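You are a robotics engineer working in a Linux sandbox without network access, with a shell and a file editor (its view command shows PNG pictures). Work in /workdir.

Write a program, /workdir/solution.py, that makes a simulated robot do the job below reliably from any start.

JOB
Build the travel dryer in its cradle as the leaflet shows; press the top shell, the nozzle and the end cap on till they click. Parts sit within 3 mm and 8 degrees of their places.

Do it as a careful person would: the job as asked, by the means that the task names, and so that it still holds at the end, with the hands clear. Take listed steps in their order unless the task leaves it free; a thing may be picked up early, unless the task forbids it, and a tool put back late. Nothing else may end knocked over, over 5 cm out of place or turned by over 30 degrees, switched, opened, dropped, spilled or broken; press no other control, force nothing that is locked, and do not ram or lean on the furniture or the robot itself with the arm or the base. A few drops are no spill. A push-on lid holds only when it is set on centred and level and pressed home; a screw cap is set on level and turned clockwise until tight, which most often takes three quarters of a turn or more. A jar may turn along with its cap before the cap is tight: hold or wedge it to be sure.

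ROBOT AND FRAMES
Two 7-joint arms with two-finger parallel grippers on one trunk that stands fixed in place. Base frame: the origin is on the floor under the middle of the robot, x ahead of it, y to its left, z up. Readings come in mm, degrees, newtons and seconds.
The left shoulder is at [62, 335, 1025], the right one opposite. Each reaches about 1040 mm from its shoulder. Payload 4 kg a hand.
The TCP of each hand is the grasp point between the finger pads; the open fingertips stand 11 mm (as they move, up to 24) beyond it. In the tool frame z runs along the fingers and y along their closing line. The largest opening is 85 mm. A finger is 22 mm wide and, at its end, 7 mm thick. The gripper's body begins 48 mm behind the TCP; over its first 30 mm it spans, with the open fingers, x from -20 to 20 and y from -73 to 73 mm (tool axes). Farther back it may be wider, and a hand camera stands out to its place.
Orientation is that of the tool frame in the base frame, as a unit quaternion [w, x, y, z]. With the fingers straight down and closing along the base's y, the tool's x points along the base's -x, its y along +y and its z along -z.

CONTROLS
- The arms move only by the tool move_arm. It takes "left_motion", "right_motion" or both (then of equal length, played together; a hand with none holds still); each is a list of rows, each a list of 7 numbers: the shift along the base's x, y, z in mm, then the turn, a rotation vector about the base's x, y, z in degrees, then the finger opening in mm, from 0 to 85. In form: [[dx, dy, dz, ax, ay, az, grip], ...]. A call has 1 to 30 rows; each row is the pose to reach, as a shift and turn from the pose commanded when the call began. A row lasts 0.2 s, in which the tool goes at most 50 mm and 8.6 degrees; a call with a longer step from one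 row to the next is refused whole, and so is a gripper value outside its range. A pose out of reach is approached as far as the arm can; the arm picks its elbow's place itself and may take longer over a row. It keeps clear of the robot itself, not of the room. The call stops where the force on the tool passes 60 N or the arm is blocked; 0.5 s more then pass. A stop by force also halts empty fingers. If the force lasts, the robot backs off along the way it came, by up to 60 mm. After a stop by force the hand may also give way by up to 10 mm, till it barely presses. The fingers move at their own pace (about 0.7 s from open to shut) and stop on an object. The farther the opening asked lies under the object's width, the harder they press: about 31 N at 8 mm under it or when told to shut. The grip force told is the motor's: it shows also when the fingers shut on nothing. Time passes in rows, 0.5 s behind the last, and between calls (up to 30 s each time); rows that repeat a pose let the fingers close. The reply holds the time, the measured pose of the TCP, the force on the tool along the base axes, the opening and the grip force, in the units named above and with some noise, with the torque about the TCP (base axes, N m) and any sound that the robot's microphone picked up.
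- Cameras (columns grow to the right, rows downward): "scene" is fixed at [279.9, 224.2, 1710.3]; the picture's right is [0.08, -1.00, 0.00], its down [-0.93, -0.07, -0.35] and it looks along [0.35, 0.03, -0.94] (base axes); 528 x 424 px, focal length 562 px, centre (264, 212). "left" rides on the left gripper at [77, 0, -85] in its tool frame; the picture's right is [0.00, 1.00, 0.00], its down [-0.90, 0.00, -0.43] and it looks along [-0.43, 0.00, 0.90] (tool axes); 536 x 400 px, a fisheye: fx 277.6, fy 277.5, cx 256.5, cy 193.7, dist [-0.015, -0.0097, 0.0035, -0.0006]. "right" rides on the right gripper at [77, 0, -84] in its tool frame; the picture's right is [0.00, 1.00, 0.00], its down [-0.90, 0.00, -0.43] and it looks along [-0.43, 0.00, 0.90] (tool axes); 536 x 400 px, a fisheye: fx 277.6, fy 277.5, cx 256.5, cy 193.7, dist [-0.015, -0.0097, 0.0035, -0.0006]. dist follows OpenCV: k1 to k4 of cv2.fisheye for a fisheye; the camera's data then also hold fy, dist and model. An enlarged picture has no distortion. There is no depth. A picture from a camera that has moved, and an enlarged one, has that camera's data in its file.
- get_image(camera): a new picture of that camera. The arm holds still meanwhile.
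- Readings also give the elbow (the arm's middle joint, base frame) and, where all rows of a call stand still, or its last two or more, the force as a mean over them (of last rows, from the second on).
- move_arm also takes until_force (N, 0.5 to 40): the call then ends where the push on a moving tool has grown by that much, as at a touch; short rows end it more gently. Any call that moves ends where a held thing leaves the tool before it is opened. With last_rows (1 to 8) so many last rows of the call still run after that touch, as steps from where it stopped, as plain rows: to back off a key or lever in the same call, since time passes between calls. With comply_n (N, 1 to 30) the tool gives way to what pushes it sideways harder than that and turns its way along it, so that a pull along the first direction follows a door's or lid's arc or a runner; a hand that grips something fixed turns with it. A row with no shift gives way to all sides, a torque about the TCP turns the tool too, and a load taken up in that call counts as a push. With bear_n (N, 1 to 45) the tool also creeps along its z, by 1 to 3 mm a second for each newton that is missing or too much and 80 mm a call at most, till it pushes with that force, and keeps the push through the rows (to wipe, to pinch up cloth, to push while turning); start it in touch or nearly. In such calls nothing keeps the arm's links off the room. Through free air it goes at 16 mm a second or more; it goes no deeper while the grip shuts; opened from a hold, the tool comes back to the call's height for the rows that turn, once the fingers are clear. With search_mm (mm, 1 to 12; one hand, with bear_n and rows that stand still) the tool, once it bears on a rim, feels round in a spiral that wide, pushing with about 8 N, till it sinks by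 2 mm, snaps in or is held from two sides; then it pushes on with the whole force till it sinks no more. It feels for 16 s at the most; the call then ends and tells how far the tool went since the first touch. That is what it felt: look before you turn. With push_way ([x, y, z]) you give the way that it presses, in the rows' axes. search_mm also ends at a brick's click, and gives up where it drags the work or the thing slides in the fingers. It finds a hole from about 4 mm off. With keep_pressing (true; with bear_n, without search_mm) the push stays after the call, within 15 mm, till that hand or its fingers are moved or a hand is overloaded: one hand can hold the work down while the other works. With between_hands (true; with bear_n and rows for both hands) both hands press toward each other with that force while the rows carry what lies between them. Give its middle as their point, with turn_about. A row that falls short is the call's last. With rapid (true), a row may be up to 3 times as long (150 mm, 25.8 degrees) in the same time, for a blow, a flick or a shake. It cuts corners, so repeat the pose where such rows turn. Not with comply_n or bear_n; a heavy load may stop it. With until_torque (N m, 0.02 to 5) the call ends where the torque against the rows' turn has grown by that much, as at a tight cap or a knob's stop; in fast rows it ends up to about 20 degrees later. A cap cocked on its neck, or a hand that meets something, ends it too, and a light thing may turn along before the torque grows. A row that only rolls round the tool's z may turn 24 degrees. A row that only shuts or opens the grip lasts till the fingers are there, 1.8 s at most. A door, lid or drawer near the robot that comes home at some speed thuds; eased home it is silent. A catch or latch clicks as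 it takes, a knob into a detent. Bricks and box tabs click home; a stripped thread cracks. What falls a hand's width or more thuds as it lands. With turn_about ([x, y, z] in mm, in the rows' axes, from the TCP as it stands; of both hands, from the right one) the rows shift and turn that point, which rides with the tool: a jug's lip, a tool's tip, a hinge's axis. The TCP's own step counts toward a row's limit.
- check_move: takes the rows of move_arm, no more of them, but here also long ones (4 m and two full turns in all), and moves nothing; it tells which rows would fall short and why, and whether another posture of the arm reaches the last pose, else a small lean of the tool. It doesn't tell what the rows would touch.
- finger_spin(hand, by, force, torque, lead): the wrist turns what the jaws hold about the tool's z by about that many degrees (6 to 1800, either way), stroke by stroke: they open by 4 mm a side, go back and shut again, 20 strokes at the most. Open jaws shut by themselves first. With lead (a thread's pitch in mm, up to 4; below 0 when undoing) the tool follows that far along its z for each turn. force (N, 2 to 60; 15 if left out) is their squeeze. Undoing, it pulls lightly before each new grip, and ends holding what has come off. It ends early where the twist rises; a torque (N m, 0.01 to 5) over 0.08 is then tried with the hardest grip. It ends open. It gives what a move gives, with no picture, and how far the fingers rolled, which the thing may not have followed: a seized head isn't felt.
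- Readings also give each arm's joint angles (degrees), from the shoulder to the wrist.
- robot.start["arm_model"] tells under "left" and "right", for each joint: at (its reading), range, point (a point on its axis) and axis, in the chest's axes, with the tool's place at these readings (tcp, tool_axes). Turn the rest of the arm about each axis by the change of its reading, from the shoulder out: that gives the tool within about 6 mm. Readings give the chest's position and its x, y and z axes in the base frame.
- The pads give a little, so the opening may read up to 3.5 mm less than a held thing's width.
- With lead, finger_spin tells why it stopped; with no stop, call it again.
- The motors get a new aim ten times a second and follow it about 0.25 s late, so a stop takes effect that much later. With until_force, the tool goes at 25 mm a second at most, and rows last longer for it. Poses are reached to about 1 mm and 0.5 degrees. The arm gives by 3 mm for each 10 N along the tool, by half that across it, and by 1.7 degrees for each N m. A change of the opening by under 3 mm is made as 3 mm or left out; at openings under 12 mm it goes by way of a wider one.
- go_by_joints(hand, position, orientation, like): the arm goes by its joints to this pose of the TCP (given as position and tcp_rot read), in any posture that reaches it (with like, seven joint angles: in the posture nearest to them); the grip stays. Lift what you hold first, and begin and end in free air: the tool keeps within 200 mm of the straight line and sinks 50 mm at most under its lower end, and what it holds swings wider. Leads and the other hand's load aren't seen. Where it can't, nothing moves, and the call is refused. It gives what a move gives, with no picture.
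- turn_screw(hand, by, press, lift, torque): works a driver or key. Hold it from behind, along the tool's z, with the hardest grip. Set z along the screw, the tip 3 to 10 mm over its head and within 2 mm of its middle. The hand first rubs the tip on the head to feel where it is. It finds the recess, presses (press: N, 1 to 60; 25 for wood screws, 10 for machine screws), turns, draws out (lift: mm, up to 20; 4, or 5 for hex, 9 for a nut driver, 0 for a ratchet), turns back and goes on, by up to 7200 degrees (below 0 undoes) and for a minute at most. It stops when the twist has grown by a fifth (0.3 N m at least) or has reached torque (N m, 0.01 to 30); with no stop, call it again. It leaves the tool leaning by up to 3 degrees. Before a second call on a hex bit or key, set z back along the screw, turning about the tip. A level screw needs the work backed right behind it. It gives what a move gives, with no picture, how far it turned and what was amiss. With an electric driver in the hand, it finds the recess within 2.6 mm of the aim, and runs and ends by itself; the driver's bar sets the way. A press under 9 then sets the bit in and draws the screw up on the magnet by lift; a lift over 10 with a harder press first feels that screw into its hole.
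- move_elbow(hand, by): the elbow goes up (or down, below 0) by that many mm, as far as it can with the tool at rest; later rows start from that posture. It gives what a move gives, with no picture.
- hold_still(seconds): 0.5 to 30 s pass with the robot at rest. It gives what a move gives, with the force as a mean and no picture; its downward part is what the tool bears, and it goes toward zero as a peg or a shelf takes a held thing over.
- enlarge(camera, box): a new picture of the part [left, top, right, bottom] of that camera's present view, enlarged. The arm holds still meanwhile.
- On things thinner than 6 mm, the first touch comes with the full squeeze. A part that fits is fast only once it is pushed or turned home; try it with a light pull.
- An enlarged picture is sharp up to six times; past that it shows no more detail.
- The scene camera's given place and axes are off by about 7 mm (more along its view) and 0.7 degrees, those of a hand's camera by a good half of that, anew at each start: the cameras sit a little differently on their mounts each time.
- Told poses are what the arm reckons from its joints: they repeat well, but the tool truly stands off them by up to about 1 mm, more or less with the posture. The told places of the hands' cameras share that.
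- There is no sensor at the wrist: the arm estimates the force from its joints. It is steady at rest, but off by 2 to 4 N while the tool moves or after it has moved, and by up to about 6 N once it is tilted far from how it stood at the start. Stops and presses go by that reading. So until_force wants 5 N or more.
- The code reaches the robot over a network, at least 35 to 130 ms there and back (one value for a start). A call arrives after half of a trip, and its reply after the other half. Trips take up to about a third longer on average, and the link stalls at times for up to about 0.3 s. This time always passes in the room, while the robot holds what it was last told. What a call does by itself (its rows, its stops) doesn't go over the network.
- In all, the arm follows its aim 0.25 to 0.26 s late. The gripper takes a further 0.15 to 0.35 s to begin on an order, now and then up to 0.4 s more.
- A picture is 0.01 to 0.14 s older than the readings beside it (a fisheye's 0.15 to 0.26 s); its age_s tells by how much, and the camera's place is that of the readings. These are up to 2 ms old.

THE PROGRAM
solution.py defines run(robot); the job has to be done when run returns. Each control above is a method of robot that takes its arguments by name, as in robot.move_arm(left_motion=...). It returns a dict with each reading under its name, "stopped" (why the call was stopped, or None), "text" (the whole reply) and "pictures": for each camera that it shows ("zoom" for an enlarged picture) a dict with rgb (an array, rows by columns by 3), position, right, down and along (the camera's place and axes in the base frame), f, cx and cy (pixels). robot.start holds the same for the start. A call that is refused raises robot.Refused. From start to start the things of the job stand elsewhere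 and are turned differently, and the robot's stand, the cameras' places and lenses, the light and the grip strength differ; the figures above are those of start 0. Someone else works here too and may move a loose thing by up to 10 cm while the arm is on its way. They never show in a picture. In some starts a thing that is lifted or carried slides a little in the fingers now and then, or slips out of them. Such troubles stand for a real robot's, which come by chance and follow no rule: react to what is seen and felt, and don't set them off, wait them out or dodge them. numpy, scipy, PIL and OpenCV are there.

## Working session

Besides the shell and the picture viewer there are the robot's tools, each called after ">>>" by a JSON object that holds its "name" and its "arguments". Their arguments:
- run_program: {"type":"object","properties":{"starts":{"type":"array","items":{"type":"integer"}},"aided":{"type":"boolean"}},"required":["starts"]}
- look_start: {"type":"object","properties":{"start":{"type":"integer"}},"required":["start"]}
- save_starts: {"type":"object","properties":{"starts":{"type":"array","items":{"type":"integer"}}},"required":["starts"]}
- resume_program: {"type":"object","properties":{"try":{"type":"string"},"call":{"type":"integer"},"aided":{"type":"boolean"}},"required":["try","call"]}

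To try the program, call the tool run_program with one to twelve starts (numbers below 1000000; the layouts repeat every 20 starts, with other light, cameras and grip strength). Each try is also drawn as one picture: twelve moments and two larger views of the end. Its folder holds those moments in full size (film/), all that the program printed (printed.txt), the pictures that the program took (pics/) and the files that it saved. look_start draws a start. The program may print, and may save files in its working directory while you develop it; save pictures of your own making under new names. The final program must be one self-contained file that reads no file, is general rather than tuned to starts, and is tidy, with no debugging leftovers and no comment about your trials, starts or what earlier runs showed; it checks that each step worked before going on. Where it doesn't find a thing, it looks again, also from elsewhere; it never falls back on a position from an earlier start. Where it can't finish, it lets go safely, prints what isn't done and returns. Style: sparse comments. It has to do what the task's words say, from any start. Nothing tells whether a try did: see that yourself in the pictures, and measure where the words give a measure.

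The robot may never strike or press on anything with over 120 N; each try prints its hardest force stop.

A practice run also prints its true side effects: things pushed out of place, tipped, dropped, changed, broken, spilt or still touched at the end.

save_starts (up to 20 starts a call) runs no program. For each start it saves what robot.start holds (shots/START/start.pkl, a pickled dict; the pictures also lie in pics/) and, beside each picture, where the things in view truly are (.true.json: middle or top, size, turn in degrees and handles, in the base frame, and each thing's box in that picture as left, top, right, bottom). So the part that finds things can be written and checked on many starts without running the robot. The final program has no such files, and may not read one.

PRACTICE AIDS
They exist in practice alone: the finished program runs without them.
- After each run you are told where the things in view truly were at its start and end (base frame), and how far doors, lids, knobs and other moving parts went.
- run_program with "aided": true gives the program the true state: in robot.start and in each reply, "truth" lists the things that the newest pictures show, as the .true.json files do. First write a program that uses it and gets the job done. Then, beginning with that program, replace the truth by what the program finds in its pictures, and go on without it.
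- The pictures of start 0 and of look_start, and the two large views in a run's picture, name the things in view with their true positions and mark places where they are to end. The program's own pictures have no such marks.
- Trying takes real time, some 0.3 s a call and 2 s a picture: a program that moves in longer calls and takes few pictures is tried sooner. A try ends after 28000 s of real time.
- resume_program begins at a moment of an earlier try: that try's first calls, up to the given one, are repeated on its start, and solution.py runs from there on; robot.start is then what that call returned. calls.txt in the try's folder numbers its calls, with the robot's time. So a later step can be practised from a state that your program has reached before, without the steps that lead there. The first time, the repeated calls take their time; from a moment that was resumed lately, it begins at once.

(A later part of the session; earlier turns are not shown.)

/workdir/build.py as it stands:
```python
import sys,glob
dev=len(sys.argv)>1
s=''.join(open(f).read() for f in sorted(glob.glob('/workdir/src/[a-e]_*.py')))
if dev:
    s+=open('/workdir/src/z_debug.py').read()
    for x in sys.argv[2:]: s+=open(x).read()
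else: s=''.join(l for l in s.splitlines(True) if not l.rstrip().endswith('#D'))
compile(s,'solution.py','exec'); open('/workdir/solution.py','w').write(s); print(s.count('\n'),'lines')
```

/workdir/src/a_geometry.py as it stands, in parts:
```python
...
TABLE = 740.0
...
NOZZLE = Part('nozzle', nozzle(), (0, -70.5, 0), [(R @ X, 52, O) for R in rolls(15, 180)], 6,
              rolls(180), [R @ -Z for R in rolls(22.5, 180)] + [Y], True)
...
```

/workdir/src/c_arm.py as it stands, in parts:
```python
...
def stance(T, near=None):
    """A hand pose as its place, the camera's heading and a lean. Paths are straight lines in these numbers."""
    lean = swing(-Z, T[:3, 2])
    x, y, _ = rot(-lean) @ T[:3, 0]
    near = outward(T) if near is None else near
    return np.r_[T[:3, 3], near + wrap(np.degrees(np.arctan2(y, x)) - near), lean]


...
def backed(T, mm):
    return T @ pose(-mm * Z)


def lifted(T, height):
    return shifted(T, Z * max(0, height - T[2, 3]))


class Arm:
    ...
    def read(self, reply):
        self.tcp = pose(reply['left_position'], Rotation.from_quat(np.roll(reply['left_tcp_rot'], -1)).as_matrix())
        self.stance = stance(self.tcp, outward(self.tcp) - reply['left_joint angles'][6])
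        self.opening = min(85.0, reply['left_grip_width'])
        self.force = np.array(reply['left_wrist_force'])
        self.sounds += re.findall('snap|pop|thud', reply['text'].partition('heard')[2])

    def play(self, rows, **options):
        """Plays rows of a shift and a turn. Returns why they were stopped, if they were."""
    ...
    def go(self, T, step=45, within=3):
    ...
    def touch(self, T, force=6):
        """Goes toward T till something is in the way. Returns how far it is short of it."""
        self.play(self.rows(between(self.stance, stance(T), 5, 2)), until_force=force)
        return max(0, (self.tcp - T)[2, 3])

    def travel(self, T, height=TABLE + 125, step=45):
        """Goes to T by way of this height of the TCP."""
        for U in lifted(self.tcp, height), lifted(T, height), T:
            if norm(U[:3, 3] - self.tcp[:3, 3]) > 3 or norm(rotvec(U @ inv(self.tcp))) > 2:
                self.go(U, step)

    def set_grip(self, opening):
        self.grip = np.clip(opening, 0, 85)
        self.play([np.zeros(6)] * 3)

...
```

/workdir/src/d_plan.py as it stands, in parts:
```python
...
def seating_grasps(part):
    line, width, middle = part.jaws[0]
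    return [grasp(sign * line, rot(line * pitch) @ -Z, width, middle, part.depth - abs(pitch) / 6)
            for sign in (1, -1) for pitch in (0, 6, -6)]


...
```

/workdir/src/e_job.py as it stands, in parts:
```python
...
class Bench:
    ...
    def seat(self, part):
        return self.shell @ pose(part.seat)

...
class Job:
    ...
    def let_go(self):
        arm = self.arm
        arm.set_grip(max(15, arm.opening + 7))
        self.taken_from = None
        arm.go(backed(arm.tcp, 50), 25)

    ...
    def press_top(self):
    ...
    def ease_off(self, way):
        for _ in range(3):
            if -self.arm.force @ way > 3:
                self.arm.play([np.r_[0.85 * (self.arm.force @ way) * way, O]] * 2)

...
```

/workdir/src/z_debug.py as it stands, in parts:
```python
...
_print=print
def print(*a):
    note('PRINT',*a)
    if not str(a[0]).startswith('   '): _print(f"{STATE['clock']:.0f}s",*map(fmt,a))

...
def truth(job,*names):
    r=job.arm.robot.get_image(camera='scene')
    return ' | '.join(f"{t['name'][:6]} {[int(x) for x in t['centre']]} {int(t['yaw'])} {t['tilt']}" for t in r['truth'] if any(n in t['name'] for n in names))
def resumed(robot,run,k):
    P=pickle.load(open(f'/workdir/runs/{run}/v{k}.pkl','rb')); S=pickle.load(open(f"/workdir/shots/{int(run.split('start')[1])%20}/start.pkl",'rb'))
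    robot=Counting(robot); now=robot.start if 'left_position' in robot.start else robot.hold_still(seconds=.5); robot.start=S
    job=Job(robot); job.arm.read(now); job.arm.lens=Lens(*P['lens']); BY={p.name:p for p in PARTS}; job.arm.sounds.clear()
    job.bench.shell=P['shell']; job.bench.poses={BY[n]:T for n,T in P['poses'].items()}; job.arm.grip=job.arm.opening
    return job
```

View /workdir/v/q.png

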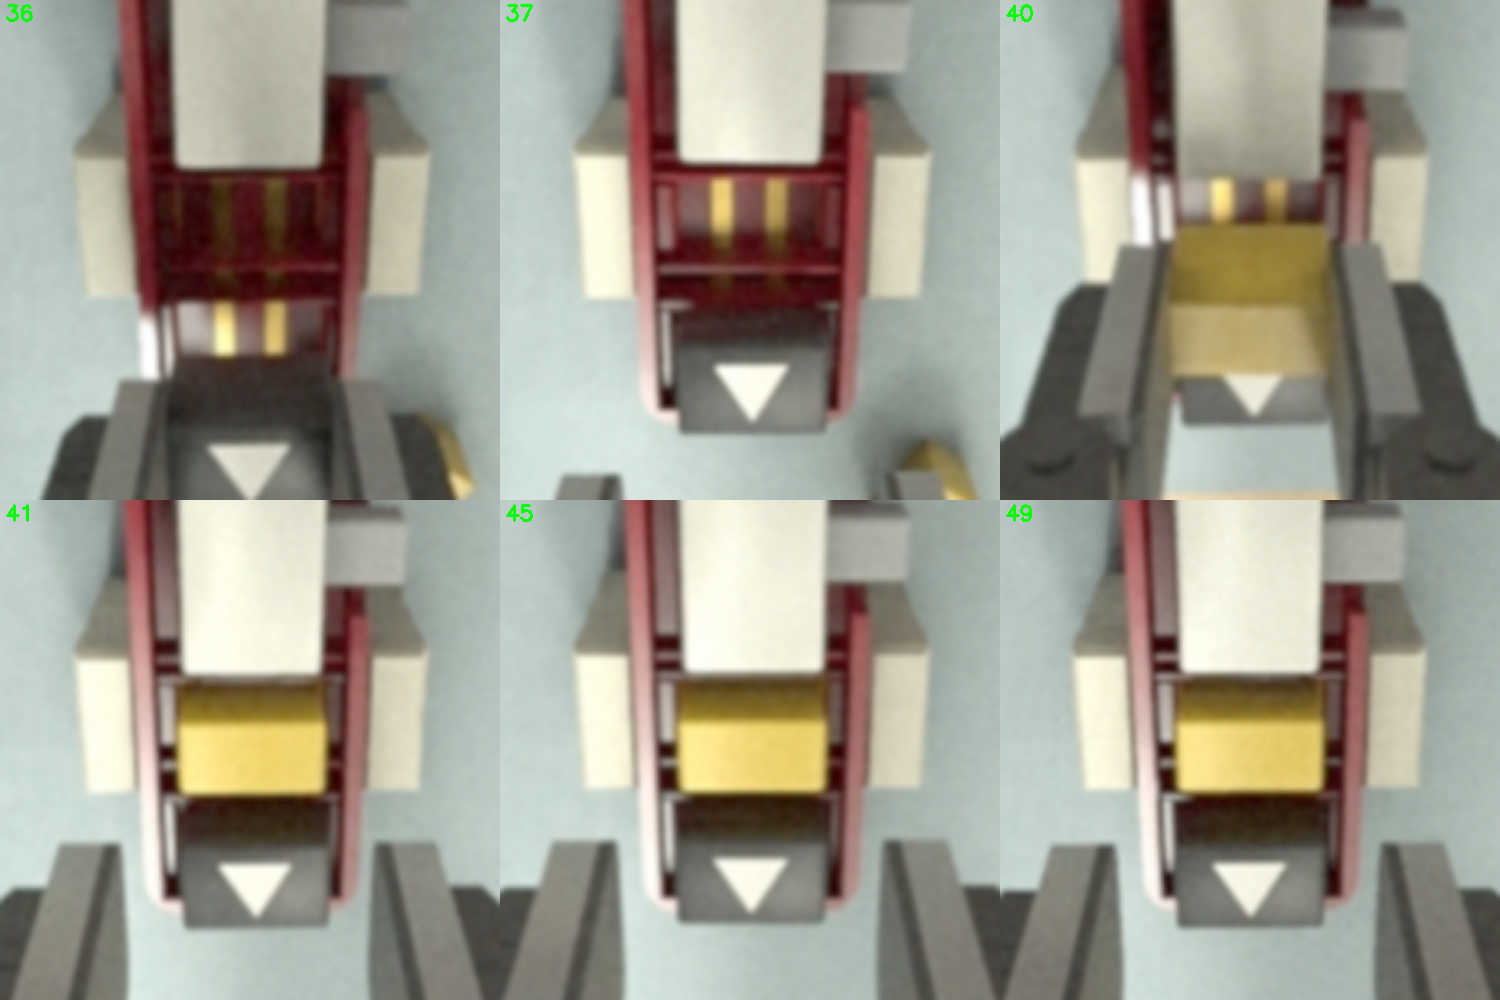

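```bash
cd /workdir && sed -n '/nozzle plans/,$p' runs/026_start0/log.txt | grep -v -E "plans|take|identify" | cut -c1-170 | head -130
```

```text
643s c517 p58 nozzle grip 52.4 [0.09 0.39 -0.11]
643s c518 p59 nozzle in hand 0.92 [0.36 0.03 0.00] [-0.00 -0.15 0.00] T[595.9 425.0 765.8][0.64 -0.32 0.00]
649s c522 p60 nozzle in hand 0.85 [-0.21 0.06 0.00] [0.00 -1.0 -0.00] T[744.0 200.2 784.7][1.0 0.16 -0.00]
653s c525 p60 nozzle enter 0 0 11.0 [4.9 -6.5 -2.6]
658s c529 p60 nozzle enter 0 1.3 10.2 [4.1 -4.8 -2.1]
663s c533 p60 nozzle enter 0 -1.3 11.7 [2.3 -6.4 0.80]
668s c537 p60   ! None : pop [744.5 214.7 801.0 -90.2] 52.4 
668s c537 p60 nozzle enter 1.3 0 8.9 [-0.10 -3.5 -2.2]
668s c538 p60 nozzle push 7.4 [0.80 -6.8 -1.1] [-0.40 -0.24 -0.48] []
670s c539 p60   ! None : snap [745.7 220.5 802.2 -89.7] 52.4 
670s c539 p60 nozzle push 3.1 [3.1 -6.3 0.20] [-0.40 -0.24 0.17] [snap]
674s c543 p61 nozzle check 0.88 0.91 [-0.39 -5.8 -0.69] [0.35 -1.6 -1.5] T[743.4 217.6 784.6][0.35 -1.6 -1.3]
674s c543 p61 PRINT nozzle: it does not sit in its place; trying again
686s c554 p62 nozzle grip 52.4 [0.08 0.08 -0.01]
686s c555 p63 nozzle in hand 0.92 [0.18 0.06 -0.00] [-0.00 -0.04 0.00] T[743.2 217.1 784.7][-0.12 -2.1 -0.97]
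690s c559 p64 nozzle in hand 0.87 [-0.14 0.12 0.00] [-0.00 -0.69 0.00] T[743.2 199.3 785.9][0.77 0.24 -0.08]
694s c562 p64 nozzle enter 0 0 9.3 [1.5 -4.7 -2.7]
695s c563 p64 nozzle push 5.9 [1.5 -6.1 -1.4] [-0.65 -0.16 0.01] []
696s c564 p64 nozzle push 4.8 [4.3 -8.9 0.40] [-0.65 -0.33 0.49] []
697s c565 p64 nozzle push 3.5 [6.1 -12.2 -0.20] [-1.1 -0.73 0.82] []
698s c566 p64 nozzle push 2.7 [5.1 -13.1 -0.20] [-1.3 -0.65 1.6] []
699s c567 p64   ! None : snap [746.2 225.2 803.9 -87.9] 52.4 
699s c567 p64 nozzle push -1.4 [5.6 -13.9 0.00] [-1.4 -0.73 2.0] [snap]
704s c572 p65 nozzle check 0.81 0.86 [-0.04 -1.6 1.3] [-1.2 -1.1 0.20] T[743.7 221.9 786.6][-1.2 -1.1 0.36]
720s c582 p66 end cap grip 57.2 [0.18 -0.18 -0.22]
720s c583 p67 end cap in hand 0.83 [-0.13 0.04 0.00] [0.00 0.08 -0.00] T[595.3 511.8 768.2][-0.33 0.08 0.16]
725s c587 p68 end cap in hand 0.76 [-0.35 -0.01 0.00] [0.00 0.34 -0.00] T[742.7 391.1 785.4][0.34 -0.16 0.16]
729s c590 p68 end cap enter 0 0 5.0 [-3.7 0.60 -0.80]
730s c591 p68 end cap push 1.3 [-4.5 0.40 0.00] [-0.32 0.16 -0.16] []
730s c592 p68 end cap push 0.49 [-1.6 3.6 -1.0] [-0.57 0.24 0.33] []
731s c593 p68 end cap push 0.41 [-1.4 9.1 -0.10] [-0.89 0.24 0.49] []
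732s c594 p68 end cap push 0.07 [-1.6 12.0 -2.1] [-1.5 0.16 0.17] []
733s c595 p68 end cap push -0.28 [-0.60 16.2 -1.7] [-1.7 0.08 0.65] []
734s c596 p68 end cap push -0.48 [-0.80 20.2 -1.8] [-1.7 -0.08 0.65] []
735s c597 p68   ! None : snap, pop [743.7 366.7 799.5 90.5] 57.2 
735s c597 p68 end cap push -1.3 [-1.0 23.0 -2.1] [-1.4 -0.08 0.33] [snap pop]
743s c606 p68   ! None : pop, snap [744.1 393.8 799.3 90.0] 57.6 
743s c606 p68 PRINT end cap: it does not click; trying again
765s c624 p69 end cap grip 56.8 [0.19 0.61 0.53]
765s c625 p70 end cap in hand 0.87 [0.30 0.09 0.00] [-0.00 0.01 -0.00] T[596.2 512.0 768.2][0.17 0.32 0.49]
770s c629 p71 end cap in hand 0.78 [-0.16 0.13 0.00] [-0.00 -0.03 -0.00] T[742.9 392.1 785.2][0.29 -0.00 0.49]
774s c632 p71 end cap enter 0 0 5.4 [-0.30 -0.80 -1.3]
775s c633 p71 end cap push 0.82 [-2.1 -0.20 -0.50] [-0.24 0.08 0.33] []
776s c634 p71 end cap push 0.33 [1.5 3.7 -0.60] [-0.65 -0.00 0.33] []
777s c635 p71 end cap push 0.23 [1.5 7.0 -1.5] [-1.1 0.40 0.49] []
778s c636 p71 end cap push -0.15 [0.00 10.7 -1.7] [-0.97 0.32 0.25] []
779s c637 p71 end cap push -0.10 [0.80 14.7 -1.4] [-1.2 0.08 0.49] []
780s c638 p71 end cap push -0.32 [3.5 17.7 0.50] [-1.7 0.24 0.17] []
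780s c639 p71 end cap push -0.30 [3.4 22.1 -0.10] [-1.6 -0.00 0.49] []
781s c640 p71 end cap push -0.30 [2.1 20.6 -1.9] [-0.32 0.16 0.25] []
782s c641 p71 end cap push -0.38 [1.3 24.5 -1.1] [-0.24 0.08 0.33] []
783s c642 p71 end cap push -0.99 [-0.80 25.6 -3.2] [-1.1 0.32 0.82] []
784s c643 p71 end cap push -0.94 [0.50 26.0 -1.1] [-1.4 0.08 0.49] []
785s c644 p71 end cap push -0.78 [1.8 24.3 -0.90] [-0.24 0.08 0.25] []
786s c645 p71 end cap push -0.88 [1.9 24.5 -0.50] [-0.24 0.08 0.82] []
786s c646 p71 end cap push -1.0 [1.0 25.4 -1.9] [-1.2 0.24 0.73] []
787s c647 p71 end cap push -0.94 [1.1 25.1 -1.1] [-1.4 0.24 0.33] []
788s c648 p71 end cap push -0.90 [2.1 25.8 -1.5] [-0.32 0.32 0.33] []
789s c649 p71 end cap push -0.90 [-0.50 26.6 0.80] [-0.32 0.32 0.73] []
790s c650 p71 end cap push -1.0 [1.7 26.9 -0.70] [-1.2 0.24 0.82] []
791s c651 p71 end cap push -1.0 [3.0 25.0 -0.90] [-1.7 0.24 0.49] []
792s c652 p71 end cap push -0.84 [2.8 25.8 -3.3] [-0.08 0.24 0.17] []
793s c653 p71 end cap push -0.90 [0.70 26.4 0.40] [-0.32 0.32 0.82] []
794s c654 p71 end cap push -1.0 [0.50 27.0 -2.0] [-1.2 0.40 0.82] []
802s c663 p71 PRINT end cap: it does not click; trying again
822s c680 p72 end cap grip 56.8 [-0.13 -0.54 -0.27]
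822s c681 p73 end cap in hand 0.84 [-0.62 0.07 0.00] [-0.00 0.16 0.00] T[595.4 511.9 768.0][-0.09 -0.08 0.73]
827s c685 p74 end cap in hand 0.80 [-0.54 0.07 0.00] [-0.00 0.51 0.00] T[743.9 391.0 785.3][0.35 0.00 0.16]
831s c688 p74 end cap enter 0 0 4.6 [-1.3 0.90 -0.30]
832s c689 p74 end cap push 0.50 [1.1 -1.6 -1.8] [-0.57 -0.08 0.01] []
833s c690 p74 end cap push 0.04 [-0.40 4.4 -1.6] [-0.81 -0.16 0.25] []
834s c691 p74 end cap push -0.02 [2.3 8.7 -2.0] [-1.1 -0.41 0.01] []
835s c692 p74 end cap push -0.22 [0.40 12.0 -2.1] [-1.5 -0.33 0.25] []
836s c693 p74 end cap push -0.26 [-0.60 15.0 -1.6] [-1.6 -0.00 0.33] []
836s c694 p74 end cap push -0.32 [1.4 17.9 -2.0] [-2.3 -0.33 0.49] []
837s c695 p74 end cap push -0.34 [0.70 21.8 -1.8] [-1.9 -0.33 0.49] []
838s c696 p74 end cap push -0.24 [-0.90 21.7 -2.8] [-0.32 -0.32 0.49] []
839s c697 p74 end cap push -0.44 [2.1 22.6 -1.1] [-0.73 -0.41 1.8] []
840s c698 p74 end cap push -0.62 [1.3 22.0 -1.7] [-1.9 -0.25 1.8] []
841s c699 p74   ! None : snap, pop [743.8 366.4 799.5 90.6] 57.2 
841s c699 p74 end cap push -1.7 [1.6 22.0 -0.60] [-1.6 -0.16 0.49] [snap pop]
846s c705 p74   ! None : snap [743.0 370.9 799.3 90.8] 56.8 
849s c708 p74   ! None : pop [743.0 395.6 799.6 90.2] 57.2 
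849s c708 p74 PRINT end cap: it does not click; trying again
871s c725 p75 end cap grip 56.4 [-0.24 0.24 0.16]
871s c726 p76 end cap in hand 0.87 [-0.11 0.11 0.00] [-0.00 -0.04 -0.00] T[596.1 511.5 767.9][-0.20 -0.00 1.3]
876s c730 p77 end cap in hand 0.80 [-0.31 0.15 0.00] [-0.00 -0.23 -0.00] T[743.7 391.2 785.9][-0.23 0.16 0.00]
880s c733 p77 end cap enter 0 0 5.1 [-1.7 1.9 -0.60]
881s c734 p77 end cap push 0.73 [0.30 1.0 -1.2] [-0.41 0.24 -0.16] []
882s c735 p77 end cap push 0.36 [1.5 5.6 -0.50] [-0.73 0.08 0.01] []
883s c736 p77 end cap push 0.20 [1.3 8.9 -0.90] [-0.97 -0.00 0.25] []
884s c737 p77 end cap push -0.44 [1.6 13.4 -1.5] [-1.5 0.08 0.01] []
885s c738 p77 end cap push -0.49 [1.2 15.0 -0.80] [-1.8 0.16 0.33] []
886s c739 p77 end cap push -0.65 [0.30 19.6 0.00] [-2.0 0.08 0.49] []
886s c740 p77   ! None : snap, pop [743.6 366.6 798.9 90.2] 56.4 
886s c740 p77 end cap push -1.1 [2.0 23.4 -2.1] [-1.6 -0.00 0.01] [snap pop]
892s c746 p77   ! None : pop [743.0 388.4 800.3 90.4] 56.4 
894s c748 p77 PRINT end cap: it does not click; trying again
915s c765 p78 end cap grip 56.4 [0.08 0.33 -0.07]
915s c766 p79 end cap in hand 0.88 [-0.21 -0.02 0.00] [0.00 -0.01 -0.00] T[596.6 511.4 767.8][0.23 0.08 1.2]
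920s c770 p80 end cap in hand 0.76 [-0.40 0.06 0.00] [0.00 -0.11 -0.00] T[743.2 391.7 786.3][-0.03 -0.24 0.16]
924s c773 p80 end cap enter 0 0 4.9 [0.40 1.7 -1.9]
925s c774 p80 end cap push 0.77 [-2.2 1.0 -2.8] [-0.41 0.24 0.17] []
926s c775 p80 end cap push 0.17 [-1.1 5.6 -0.30] [-0.81 0.16 0.25] []
927s c776 p80 end cap push 0.33 [0.80 7.2 -1.5] [-0.97 -0.00 0.01] []
928s c777 p80 end cap push -0.30 [0.50 12.4 -1.1] [-1.5 0.08 0.25] []
929s c778 p80 end cap push -0.32 [1.1 16.2 -2.6] [-1.6 -0.00 0.25] []
930s c779 p80   ! None : snap [743.6 366.6 798.9 90.2] 56.4 
930s c779 p80 end cap push -1.5 [3.5 17.4 -1.7] [-1.6 0.16 0.01] [snap]
935s c784 p81 end cap check 0.84 0.84 [-0.11 -1.6 -1.9] [0.64 0.64 0.26] T[743.3 365.8 783.4][0.64 0.64 0.42]
```

```bash
cd /workdir && for s in 0 1 2 3 5 19; do echo == $s; grep -E "in hand" runs/026_start$s/log.txt | python3 -c "
import sys,re
for l in sys.stdin:
    m=re.match(r'(\S+) (\S+) (\S+) (.*) in hand (\S+) \[(.*?)\] \[(.*?)\]',l); d=[float(x) for x in m[6].split()]; r=[float(x) for x in m[7].split()]
    if abs(d[0])>1.0 or abs(r[1])>2.5 or float(m[5])<0.5: print(m[1],m[3],m[4],m[5],d,r)
"; done
```

```text
== 0
86s p11 mouth grille 0.86 [-2.1, 0.0, -0.0] [-0.0, 0.14, 0.0]
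164s p21 fan motor 0.77 [-0.01, 0.28, 0.0] [-0.0, -2.9, -0.0]
423s p47 capacitor 0.95 [1.1, 0.79, 0.0] [0.0, -0.01, 0.0]
426s p48 capacitor 0.80 [-0.18, -0.06, 0.0] [0.0, -5.0, -0.0]
514s p52 capacitor 0.70 [0.81, 0.0, 0.0] [-0.0, 4.0, -0.0]
== 1
76s p11 mouth grille 0.80 [-2.0, -0.03, -0.0] [-0.0, 0.14, -0.0]
202s p31 fan motor 0.74 [0.3, -0.4, 0.0] [0.0, -4.9, 0.0]
== 2
87s p11 mouth grille 0.83 [-2.3, 0.05, -0.0] [-0.0, -0.07, 0.0]
171s p24 fan motor 0.76 [0.5, -0.3, 0.0] [0.0, 4.2, 0.0]
190s p27 fan motor 0.74 [1.5, -0.88, 0.0] [-0.0, -0.09, 0.0]
284s p31 switch block 0.86 [1.1, -0.17, 0.0] [-0.0, -0.43, 0.0]
510s p59 end cap 0.81 [-1.5, 0.04, -0.0] [-0.0, 1.4, -0.0]
== 3
77s p10 mouth grille 0.91 [-1.1, -0.16, -0.0] [-0.0, 0.0, 0.0]
82s p11 mouth grille 0.58 [-1.7, 0.27, 0.0] [0.0, -0.2, -0.0]
104s p15 heater 0.63 [1.9, -0.32, 0.0] [-0.0, -1.3, 0.0]
272s p28 fan motor 0.73 [-0.66, -0.22, 0.0] [-0.0, 3.2, 0.0]
339s p39 switch block 0.81 [-0.32, 0.13, 0.0] [0.0, 2.8, -0.0]
460s p54 top shell 0.48 [-0.95, 0.14, 0.0] [0.0, -0.13, -0.0]
== 5
78s p11 mouth grille 0.88 [-1.8, 0.02, -0.0] [0.0, 0.12, -0.0]
177s p23 fan motor 0.80 [0.25, 0.35, 0.0] [0.0, -2.6, -0.0]
215s p28 switch block 0.51 [1.6, 0.51, 0.0] [0.0, 0.74, -0.0]
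412s p49 capacitor 0.84 [-0.43, 0.06, 0.0] [0.0, -6.5, -0.0]
== 19
90s p12 mouth grille 0.78 [-1.4, 0.06, -0.0] [-0.0, 0.15, 0.0]
141s p20 fan motor 0.76 [-0.18, -0.14, 0.0] [-0.0, 3.6, 0.0]
167s p24 switch block 0.74 [-0.11, 0.25, 0.0] [0.0, 4.0, -0.0]
250s p34 cord inlet 0.75 [-0.19, -0.42, 0.0] [0.0, -3.0, -0.0]
275s p38 capacitor 0.78 [0.99, 0.11, -0.0] [-0.0, 7.3, 0.0]
296s p42 capacitor 0.68 [0.87, 0.16, 0.0] [0.0, 4.5, -0.0]
384s p46 capacitor 0.89 [0.95, 0.0, -0.0] [0.0, 6.8, -0.0]
477s p50 capacitor 0.65 [1.3, 0.18, -0.0] [0.0, 6.4, -0.0]
560s p53 capacitor 0.86 [1.8, -0.94, 0.0] [-0.0, -0.01, 0.0]
```

```bash
cd /workdir && cat runs/026_start0/printed.txt | tail -30; sed -n '597,608p' runs/026_start0/calls.txt | cut -c1-250; ls runs/026_start0/film runs/026_start0/pics | head -30; ls -la --time-style=full-iso runs/026_start*/film.png runs/026_start0/v1.pkl
```

```text
324s capacitor: it does not sit in its place; trying again
411s capacitor: it does not sit in its place; trying again
499s capacitor: it does not sit in its place; trying again
674s nozzle: it does not sit in its place; trying again
743s end cap: it does not click; trying again
802s end cap: it does not click; trying again
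849s end cap: it does not click; trying again
894s end cap: it does not click; trying again
597 734.8 s move_arm
598 735.8 s move_arm
599 737.0 s move_arm
600 737.8 s move_arm
601 738.6 s move_arm
602 739.5 s move_arm
603 740.3 s move_arm
604 741.2 s move_arm
605 742.0 s move_arm
606 742.9 s move_arm
607 744.3 s move_arm
608 745.4 s move_arm
runs/026_start0/film:
00_0s.png
01_57s.png
02_91s.png
03_117s.png
04_163s.png
05_226s.png
06_315s.png
07_434s.png
08_595s.png
09_696s.png
10_813s.png
11_937s.png

runs/026_start0/pics:
000_left.json
000_left.png
000_right.json
000_right.png
000_scene.json
000_scene.png
006_zoom.json
006_zoom.png
008_zoom.json
008_zoom.png
011_zoom.json
011_zoom.png
013_zoom.json
013_zoom.png
018_zoom.json
-rw-r--r-- 1 agent agent 1234636 1970-01-01 00:00:00.000000000 +0000 runs/026_start0/film.png
-rw-r--r-- 1 agent agent  473230 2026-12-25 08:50:59.174546996 +0000 runs/026_start0/v1.pkl
-rw-r--r-- 1 agent agent 1371840 1970-01-01 00:00:00.000000000 +0000 runs/026_start1/film.png
-rw-r--r-- 1 agent agent 1321037 1970-01-01 00:00:00.000000000 +0000 runs/026_start19/film.png
-rw-r--r-- 1 agent agent 1365569 1970-01-01 00:00:00.000000000 +0000 runs/026_start2/film.png
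-rw-r--r-- 1 agent agent 1199878 1970-01-01 00:00:00.000000000 +0000 runs/026_start3/film.png
-rw-r--r-- 1 agent agent 1378975 1970-01-01 00:00:00.000000000 +0000 runs/026_start5/film.png
```

View /workdir/runs/026_start0/film.png

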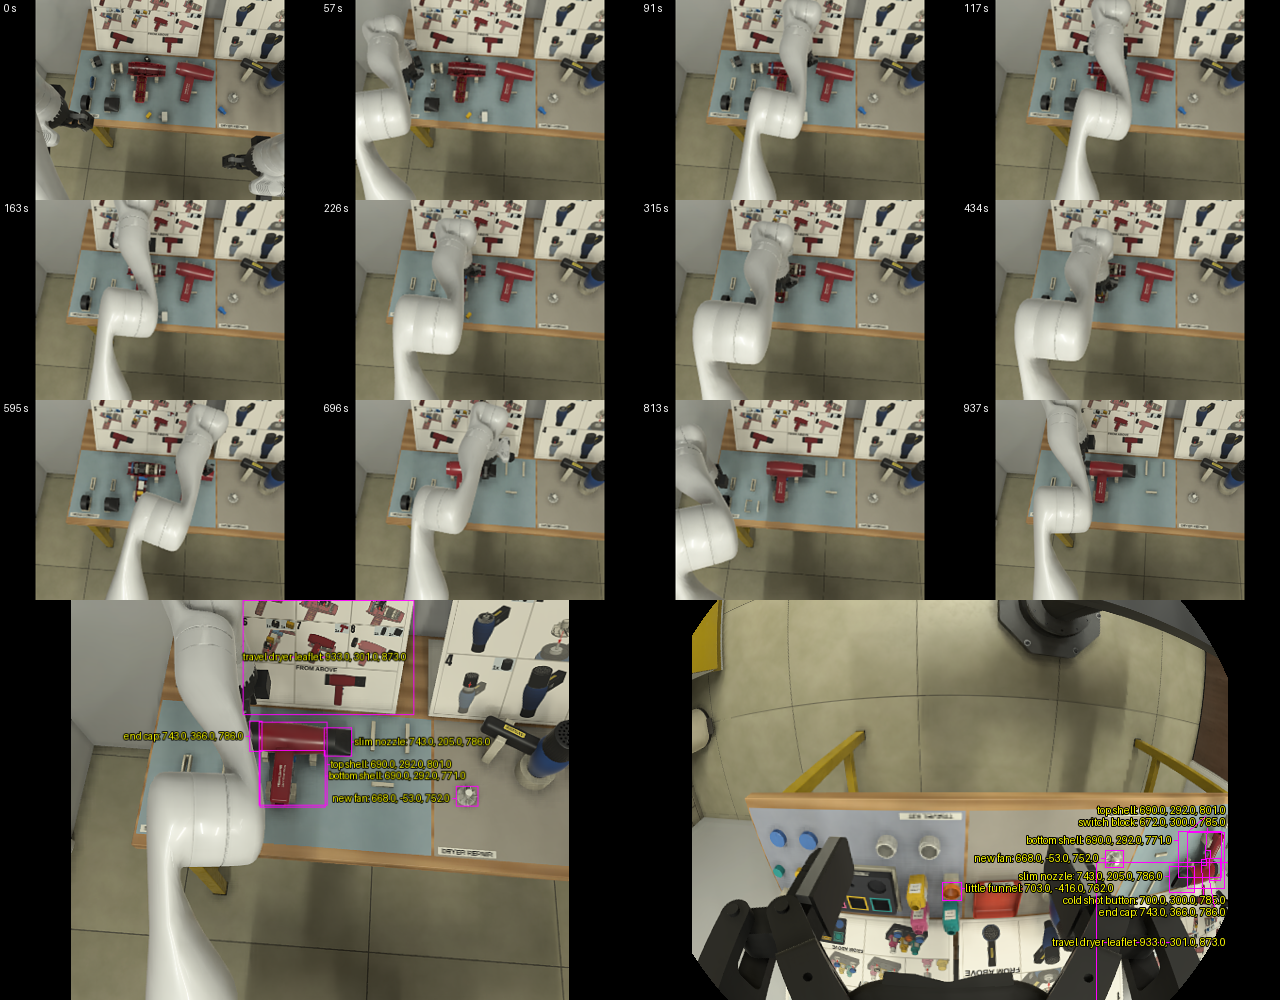

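```bash
cd /workdir && for s in 1 2 3 5; do echo == $s; grep -E "pressed|(nozzle|end cap) (enter|push|check)|top shell (short|check)" runs/026_start$s/log.txt | cut -d' ' -f4- | cut -c1-110; done; grep -E "pressed|top shell (short|check)" runs/026_start0/log.txt
```

```text
== 1
top shell short [5.2 0 0] [0.82 0.23 4.7] [-1.4 -1.9 1.4]
top shell short [1.8 -1 0] [-0.38 0.23 1.3] [-1.1 -1.8 3.8]
top shell check 0.80 0.81 [-0.08 0.08 1.6] [-0.04 -0.83 -0.29] T[743.0 242.7 786.9][-0.04 -0.83 -0.36]
pressed 28 [0.56 -0.30 -0.13] [snap]
nozzle enter 0 0 8.7 [2.1 -5.4 -0.40]
nozzle push 5.4 [2.5 -6.6 -1.3] [-0.00 -0.16 0.56] []
nozzle push 4.6 [3.4 -9.6 -0.20] [-0.57 -0.40 0.89] []
nozzle push 3.4 [4.6 -13.0 0.80] [-0.32 -0.49 1.2] []
nozzle push 2.5 [5.7 -15.9 1.0] [-0.81 -0.32 1.9] []
nozzle push -3.2 [8.0 -14.7 1.2] [-0.81 -1.1 2.3] [snap]
nozzle check 0.87 0.89 [0.59 -0.34 0.13] [-1.2 -0.82 0.53] T[743.6 171.8 785.4][-1.2 -0.82 0.46]
end cap enter 0 0 4.8 [-0.70 -0.30 1.3]
end cap push 1.4 [-0.20 0.70 0.80] [-0.16 0.00 -0.09] []
end cap push 1.0 [-0.90 3.5 0.60] [-0.40 0.08 -0.00] []
end cap push 0.96 [-1.0 7.5 1.1] [-0.32 0.00 0.16] []
end cap push 0.76 [-2.8 10.8 1.4] [-0.73 0.08 0.48] []
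end cap push 0.41 [-1.5 14.0 1.3] [-1.4 0.08 0.56] []
end cap push -0.41 [-2.8 17.5 1.9] [-1.1 0.08 0.08] [snap]
end cap check 0.81 0.81 [0.00 -0.48 -0.75] [0.33 -0.95 -0.30] T[743.2 315.6 784.5][0.33 -0.95 -0.38]
== 2
top shell short [4.5 0 0] [0.62 0.17 4.0] [0.30 0.10 2.2]
top shell short [1.7 -1 0] [-0.38 -0.43 1.2] [-0.30 0.50 2.3]
top shell check 0.79 0.79 [-0.12 -0.32 1.2] [-0.34 -0.70 -0.03] T[743.0 242.0 786.5][-0.34 -0.70 -0.02]
pressed 28 [0.17 0.46 -0.23] [snap]
nozzle enter 0 0 8.2 [-0.20 -5.4 -0.70]
nozzle push 5.1 [1.8 -5.7 0.10] [-0.16 -0.32 0.64] []
nozzle push 3.6 [3.1 -9.3 -0.40] [-0.73 -0.40 1.2] []
nozzle push 2.0 [5.3 -11.6 -0.70] [-1.2 -0.57 1.6] []
nozzle push 0.60 [6.9 -14.2 -0.50] [-1.2 -0.73 1.9] []
nozzle push -3.6 [8.7 -14.1 0.60] [-1.2 -0.73 2.6] [snap]
nozzle check 0.80 0.88 [-0.15 -0.52 -1.9] [-4.7 0.79 1.1] T[743.0 171.3 783.4][-4.7 0.79 1.1]
end cap enter 0 0 4.7 [-1.2 1.7 0.10]
end cap push 1.8 [0.60 3.2 -0.40] [-0.57 0.41 0.15] []
end cap push 1.4 [1.1 7.3 -0.20] [-0.81 0.16 0.32] []
end cap push 1.0 [1.3 10.9 -1.3] [-0.73 0.08 0.40] []
end cap push 0.68 [0.10 14.8 -1.1] [-1.2 0.24 0.64] []
end cap push 0.40 [0.30 17.6 -0.90] [-1.5 0.08 0.88] []
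end cap push -0.60 [-0.70 20.7 0.80] [-1.9 0.32 0.48] [snap]
end cap check 0.78 0.78 [-0.09 -0.24 -1.7] [0.73 -1.3 -0.11] T[743.0 315.6 783.6][0.73 -1.3 -0.10]
== 3
top shell short [4.5 0 0] [0.00 -0.13 4.0] [0.10 -0.40 2.1]
top shell short [2.1 -1 0] [-0.50 -0.53 1.6] [0.90 -1.1 2.6]
top shell check 0.75 0.76 [0.31 -0.05 1.8] [-0.15 -0.87 0.17] T[744.2 292.7 787.1][-0.15 -0.87 0.16]
pressed 28 [-0.09 0.48 0.27] [snap]
nozzle enter 0 0 8.7 [2.2 -4.2 1.5]
nozzle push 7.2 [3.4 -7.5 0.30] [-0.24 -0.08 -0.40] []
nozzle push 3.9 [4.0 -8.0 1.0] [-0.32 -0.49 0.41] []
nozzle push 3.0 [5.3 -11.3 0.70] [-0.57 -0.57 0.65] []
nozzle push 1.5 [4.9 -14.0 1.5] [-1.1 -0.73 1.5] []
nozzle push -0.43 [9.9 -16.9 1.6] [-0.97 -0.65 2.1] []
nozzle push -3.3 [8.9 -17.6 1.4] [-1.1 -0.73 2.4] [snap]
nozzle check 0.87 0.89 [0.23 -1.4 0.27] [-0.60 -2.4 0.48] T[744.1 220.8 785.6][-0.60 -2.4 0.48]
end cap enter 0 0 4.9 [0.20 0.80 1.8]
end cap push 1.3 [0.50 1.6 1.4] [-0.24 -0.41 0.33] []
end cap push 1.0 [0.00 3.9 1.6] [-0.57 -0.24 0.49] []
end cap push 0.66 [1.5 9.0 1.7] [-0.81 -0.16 0.17] []
end cap push 0.33 [1.1 12.7 1.4] [-1.4 -0.41 0.65] []
end cap push 0.23 [0.70 16.6 1.3] [-1.4 -0.24 0.65] []
end cap push -0.91 [0.70 19.2 2.0] [-1.5 -0.40 0.41] [snap]
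end cap check 0.82 0.82 [0.36 -1.0 0.67] [1.1 -1.1 -0.05] T[744.3 365.2 786.0][1.1 -1.1 -0.06]
== 5
top shell short [2.1 0 0] [0.56 -0.13 1.6] [-0.60 -1.3 3.0]
top shell check 0.80 0.81 [1.3 0.52 2.0] [-0.06 -0.68 0.58] T[744.1 392.9 787.3][-0.06 -0.68 0.46]
pressed 28 [0.10 -0.13 -0.23] [snap]
nozzle enter 0 0 10.1 [2.4 -6.9 -0.20]
nozzle enter 0 1.3 8.7 [2.9 -6.2 -0.30]
nozzle push 7.5 [3.1 -8.7 -0.10] [-0.81 -0.16 0.28] []
nozzle push 4.0 [3.1 -8.7 0.20] [-0.81 -0.16 1.1] []
nozzle push 2.7 [4.4 -11.4 -0.10] [-0.81 -0.32 1.6] []
nozzle push 0.92 [5.6 -14.0 0.60] [-0.81 -0.49 2.2] []
nozzle push 0.11 [7.2 -16.8 -0.10] [-1.1 -0.65 2.3] []
nozzle push -4.6 [9.1 -16.1 0.80] [-1.1 -0.73 2.9] [snap]
nozzle check 0.90 0.90 [1.3 -1.0 2.2] [0.02 -1.0 1.4] T[744.0 320.9 787.5][0.02 -1.0 1.2]
end cap enter 0 0 5.0 [-0.70 0.10 -0.10]
end cap push 1.6 [-0.20 0.40 0.20] [-1.1 -0.08 0.12] []
end cap push 1.1 [0.80 4.2 -0.40] [-1.2 -0.24 0.28] []
end cap push 0.97 [1.6 8.3 -1.1] [-1.1 -0.49 0.12] []
end cap push 0.80 [2.6 11.8 -1.6] [-1.5 -0.32 0.44] []
end cap push 0.50 [4.4 16.0 -2.3] [-1.9 -0.24 0.77] []
end cap push -0.28 [4.6 18.9 -2.6] [-2.2 -0.40 0.44] [snap]
end cap check 0.83 0.83 [0.33 -1.4 -1.8] [0.54 0.97 0.36] T[743.3 464.6 783.5][0.54 0.97 0.24]
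613s c494 p56 top shell short [2.6 0 0] [0.39 0.07 2.1] [-0.30 0.20 0.70]
617s c498 p56 top shell short [2.3 -1 0] [-0.21 -0.73 1.8] [-0.70 0.20 1.2]
620s c501 p57 top shell check 0.75 0.76 [0.29 -0.00 2.3] [-0.27 -0.60 1.2] T[743.9 294.0 787.6][-0.27 -0.60 1.3]
628s c506 p57 pressed 28 [0.75 0.03 0.47] [snap]
```

```bash
cd /workdir && cat > x2.py <<'E'

def run(robot):
    job=resumed(robot,'026_start0',68); arm=job.arm; arm.grip=48
    _print(robot.start.get('text','')[-400:] if False else '')
    def T(tag): _print(tag,truth(job,'shell','nozzle','cap'),arm.sounds,arm.force,arm.stance[:3].round(1)); arm.sounds.clear()
    T('start')
    way=-Y
    arm.ease_off(way); T('eased')
    job.let_go(); T('let go')
    arm.go(lifted(arm.tcp,TABLE+125))
    try: job.press_top()
    except Mishap as m: _print(m)
    T('pressed top')
E
python3 build.py dev x2.py
```

```text
1362 lines
```

>>> {"name": "resume_program", "arguments": {"try": "026_start0", "call": 597, "aided": true}}

```text
start 0: the program crashed; ended at 735 s after 1 calls; force stops 0; side effects: td lower is still touched; td end is still touched; picture: runs/027_start0/film.png
truly, at the start (base frame, mm): heater middle [750.0, 412.0, 760.0], turned -168.0 degrees; fan motor middle [773.0, 499.0, 760.0], turned -85.0 degrees; mouth grille middle [682.0, 420.0, 761.0], turned 0.0 degrees; intake screen middle [682.0, 500.0, 764.0], turned 0.0 degrees; cold shot button middle [608.0, -9.0, 750.0], turned -133.0 degrees; switch block middle [567.0, 216.0, 750.0], turned 95.0 degrees; capacitor middle [568.0, 270.0, 750.0], turned -33.0 degrees; cord inlet middle [803.0, 296.0, 750.0], turned 40.0 degrees; top shell middle [713.0, 110.0, 763.0], turned -100.0 degrees; slim nozzle middle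 [596.0, 410.0, 766.0], turned 90.0 degrees; end cap middle [595.0, 511.0, 769.0], turned 180.0 degrees; new fan middle [668.0, -53.0, 752.0], turned -90.0 degrees; filter cap middle [728.0, -188.0, 884.0], turned -25.0 degrees; blow-dryer body middle [749.0, -142.0, 813.0], turned -25.0 degrees
truly, at the end (base frame, mm): heater middle [743.0, 270.0, 786.0], turned -58.0 degrees; fan motor middle [743.0, 317.0, 786.0], turned -71.0 degrees; mouth grille middle [743.0, 239.0, 786.0], turned 3.0 degrees; intake screen middle [743.0, 347.0, 786.0], turned -1.0 degrees; cold shot button middle [700.0, 299.0, 785.0], turned -90.0 degrees; switch block middle [671.0, 299.0, 785.0], turned -90.0 degrees; capacitor middle [641.0, 306.0, 785.0], turned -90.0 degrees; top shell middle [690.0, 292.0, 801.0], turned -90.0 degrees; slim nozzle middle [743.0, 205.0, 787.0], turned -172.0 degrees; end cap middle [743.0, 365.0, 786.0], turned 175.0 degrees; bottom shell middle [690.0, 292.0, 771.0], turned -90.0 degrees; travel dryer leaflet middle [933.0, 301.0, 873.0], turned -90.0 degrees; new fan middle [668.0, -53.0, 752.0], turned -90.0 degrees; little funnel middle [703.0, -416.0, 762.0], turned -90.0 degrees

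start capaci [641, 306, 785] -90 0 | top sh [690, 292, 801] -90 0 | slim n [743, 205, 787] -172 90 | end ca [743, 365, 786] 175 90 | bottom [690, 292, 771] -90 0 [] [-1.  23.  -2.1] [743.6 366.5 799.4]
Traceback (most recent call last):
  File "solution.py", line 1357, in run
    arm.ease_off(way); T('eased')
    ^^^^^^^^^^^^
AttributeError: 'Arm' object has no attribute 'ease_off'
```

```bash
cd /workdir && sed -i 's/arm.ease_off/job.ease_off/' x2.py && python3 build.py dev x2.py
```

```text
1362 lines
```

>>> {"name": "resume_program", "arguments": {"try": "026_start0", "call": 597, "aided": true}}

```text
start 0: the program ran to its end; ended at 755 s after 15 calls; force stops 0; side effects: none; picture: runs/028_start0/film.png
truly, at the start (base frame, mm): heater middle [750.0, 412.0, 760.0], turned -168.0 degrees; fan motor middle [773.0, 499.0, 760.0], turned -85.0 degrees; mouth grille middle [682.0, 420.0, 761.0], turned 0.0 degrees; intake screen middle [682.0, 500.0, 764.0], turned 0.0 degrees; cold shot button middle [608.0, -9.0, 750.0], turned -133.0 degrees; switch block middle [567.0, 216.0, 750.0], turned 95.0 degrees; capacitor middle [568.0, 270.0, 750.0], turned -33.0 degrees; cord inlet middle [803.0, 296.0, 750.0], turned 40.0 degrees; top shell middle [713.0, 110.0, 763.0], turned -100.0 degrees; slim nozzle middle [596.0, 410.0, 766.0], turned 90.0 degrees; end cap middle [595.0, 511.0, 769.0], turned 180.0 degrees; new fan middle [668.0, -53.0, 752.0], turned -90.0 degrees; filter cap middle [728.0, -188.0, 884.0], turned -25.0 degrees; blow-dryer body middle [749.0, -142.0, 813.0], turned -25.0 degrees
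truly, at the end (base frame, mm): cold shot button middle [700.0, 299.0, 785.0], turned -90.0 degrees; switch block middle [671.0, 299.0, 785.0], turned -90.0 degrees; top shell middle [690.0, 292.0, 801.0], turned -90.0 degrees; slim nozzle middle [743.0, 205.0, 786.0], turned 180.0 degrees; end cap middle [743.0, 366.0, 786.0], turned 179.0 degrees; bottom shell middle [690.0, 292.0, 771.0], turned -90.0 degrees; travel dryer leaflet middle [933.0, 301.0, 873.0], turned -90.0 degrees; new fan middle [668.0, -53.0, 752.0], turned -90.0 degrees; little funnel middle [703.0, -416.0, 762.0], turned -90.0 degrees

start top sh [690, 292, 801] -90 0 | slim n [743, 205, 787] -172 90 | end ca [743, 365, 786] 175 90 | bottom [690, 292, 771] -90 0 [] [-1.  23.  -2.1] [743.6 366.5 799.4]
eased top sh [690, 292, 801] -90 1 | slim n [743, 205, 788] -164 89 | end ca [743, 366, 786] 164 91 | bottom [690, 292, 771] -90 1 [] [-1.5  2.1 -1.3] [743.5 367.  799.2]
let go top sh [690, 292, 801] -90 0 | slim n [743, 205, 786] -178 90 | end ca [743, 366, 786] 179 90 | bottom [690, 292, 771] -90 0 ['snap'] [-0.9  0.6 -2.6] [743.4 367.9 849.6]
it does not click
pressed top top sh [690, 292, 801] -90 0 | slim n [743, 205, 786] 180 90 | end ca [743, 366, 786] 179 90 | bottom [690, 292, 771] -90 0 [] [-1.8 -1.4 -1.5] [743.7 302.5 884.8]
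```

```bash
cd /workdir && cat > x2.py <<'E'

def run(robot):
    job=resumed(robot,'026_start0',68); arm=job.arm; arm.grip=48
    def T(tag): _print(tag,truth(job,'shell','nozzle','cap'),arm.sounds,arm.force,arm.stance[:3].round(1)); arm.sounds.clear()
    way=-Y
    job.ease_off(way); T('eased')
    for k in range(10):
        r=arm.robot.move_arm(left_motion=[[0,4,0,0,0,0,48]]); arm.read(r); T(k)
        if 'heard' in r['text']: _print(r['text'][-200:], [k for k in r if 'left' not in k and 'right' not in k])
E
python3 build.py dev x2.py
```

```text
1358 lines
```

>>> {"name": "resume_program", "arguments": {"try": "026_start0", "call": 597, "aided": true}}

```text
start 0: the program ran to its end; ended at 747 s after 23 calls; force stops 0; side effects: td end is still touched; picture: runs/029_start0/film.png
truly, at the start (base frame, mm): heater middle [750.0, 412.0, 760.0], turned -168.0 degrees; fan motor middle [773.0, 499.0, 760.0], turned -85.0 degrees; mouth grille middle [682.0, 420.0, 761.0], turned 0.0 degrees; intake screen middle [682.0, 500.0, 764.0], turned 0.0 degrees; cold shot button middle [608.0, -9.0, 750.0], turned -133.0 degrees; switch block middle [567.0, 216.0, 750.0], turned 95.0 degrees; capacitor middle [568.0, 270.0, 750.0], turned -33.0 degrees; cord inlet middle [803.0, 296.0, 750.0], turned 40.0 degrees; top shell middle [713.0, 110.0, 763.0], turned -100.0 degrees; slim nozzle middle [596.0, 410.0, 766.0], turned 90.0 degrees; end cap middle [595.0, 511.0, 769.0], turned 180.0 degrees; new fan middle [668.0, -53.0, 752.0], turned -90.0 degrees; filter cap middle [728.0, -188.0, 884.0], turned -25.0 degrees; blow-dryer body middle [749.0, -142.0, 813.0], turned -25.0 degrees
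truly, at the end (base frame, mm): cold shot button middle [700.0, 300.0, 785.0], turned -90.0 degrees; switch block middle [671.0, 300.0, 785.0], turned -90.0 degrees; top shell middle [690.0, 293.0, 801.0], turned -90.0 degrees; slim nozzle middle [743.0, 206.0, 785.0], turned 147.0 degrees; end cap middle [743.0, 405.0, 785.0], turned 162.0 degrees; bottom shell middle [690.0, 293.0, 771.0], turned -90.0 degrees; travel dryer leaflet middle [933.0, 301.0, 873.0], turned -90.0 degrees; little funnel middle [703.0, -416.0, 762.0], turned -90.0 degrees
eased top sh [690, 293, 802] -90 1 | slim n [743, 206, 789] -155 89 | end ca [743, 366, 785] 156 91 | bottom [690, 293, 772] -90 1 [] [-1.6  0.6 -1.3] [743.5 367.8 799.2]
0 top sh [690, 293, 802] -90 1 | slim n [744, 207, 790] -151 88 | end ca [743, 367, 785] 151 91 | bottom [690, 293, 772] -90 1 [] [-2.6 -3.  -0.4] [743.6 368.6 799.3]
1 top sh [690, 294, 802] -89 2 | slim n [744, 207, 791] -147 88 | end ca [743, 368, 785] 147 92 | bottom [691, 293, 772] -90 2 [] [-2.1 -6.5 -2.1] [743.2 369.5 799.1]
2 top sh [691, 294, 803] -89 2 | slim n [746, 208, 791] -144 88 | end ca [743, 368, 786] 145 92 | bottom [691, 294, 773] -89 2 [] [-3.  -9.4 -2.5] [743.1 370.3 799.4]
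3 top sh [691, 295, 803] -88 2 | slim n [747, 209, 792] -140 88 | end ca [743, 369, 786] 141 92 | bottom [692, 294, 773] -89 2 [] [ -4.1 -11.8   0.2] [742.9 371.4 799.4]
4 top sh [691, 295, 803] -88 2 | slim n [747, 209, 793] -136 87 | end ca [743, 369, 786] 138 92 | bottom [692, 294, 773] -89 2 [] [ -3.7 -15.1   0. ] [742.9 371.9 799.3]
5 top sh [692, 296, 804] -87 3 | slim n [749, 211, 794] -132 87 | end ca [742, 371, 786] 137 93 | bottom [692, 295, 774] -88 3 [] [ -6.6 -18.    1.1] [742.5 373.9 799.7]
6 top sh [690, 293, 801] -90 0 | slim n [743, 206, 785] 147 92 | end ca [743, 395, 785] 162 91 | bottom [690, 293, 771] -90 0 ['pop', 'snap'] [ 1.   0.4 -1. ] [744.  395.7 799.2]
1, -453.0, 1426.9]
left joints allow a turn about the tool's z of: [270.0, -110.0]
chest position: [-0.0, -0.1, 1024.7]
chest axes: [[1.0, 0.0, 0.0], [0.0, 1.0, 0.0], [0.0, 0.0, 1.0]]
heard: pop, snap ['stopped', 'text', 'clock', 'chest position', 'chest axes', 'heard', 'truth', 'pictures']
7 top sh [690, 293, 801] -90 0 | slim n [743, 206, 785] 147 92 | end ca [743, 398, 785] 162 91 | bottom [690, 293, 771] -90 0 [] [-0.2 -0.7 -0.5] [743.2 401.  799.2]
8 top sh [690, 293, 801] -90 0 | slim n [743, 206, 785] 147 92 | end ca [743, 401, 785] 161 91 | bottom [690, 293, 771] -90 0 [] [-0.6  1.3 -1.6] [743.6 403.8 798.7]
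9 top sh [690, 293, 801] -90 0 | slim n [743, 206, 785] 147 92 | end ca [743, 405, 785] 162 91 | bottom [690, 293, 771] -90 0 [] [ 0.5  1.5 -0.8] [743.4 407.5 799.2]
```

```bash
cd /workdir && tail -3 runs/026_start0/calls.txt; cat > x2.py <<'E'

def run(robot):
    job=resumed(robot,'026_start0',81); arm=job.arm; b=job.bench
    def T(tag): _print(tag,truth(job,'shell','nozzle','cap'),arm.sounds,arm.force,arm.stance[:3].round(1)); arm.sounds.clear()
    T('start')
    arm.go(lifted(arm.tcp,TABLE+125))
    try: job.press_top()
    except Mishap as m: _print(m)
    T('pressed top')
    g=[g for g in seating_grasps(NOZZLE) if g.hand[1,0]<0][0]
    hand=b.seat(NOZZLE)@g.hand
    arm.grip=60; arm.travel(backed(hand,40)); arm.touch(hand); arm.set_grip(43); T('gripped')
    for k in range(7):
        arm.play([[0,4,0,0,0,0.5]]); T(k)
    job.ease_off(Y); T('eased'); job.let_go(); T('let go')
E
python3 build.py dev x2.py
```

```text
784 934.9 s enlarge
785 936.1 s move_arm
786 937.2 s move_arm
1364 lines
```

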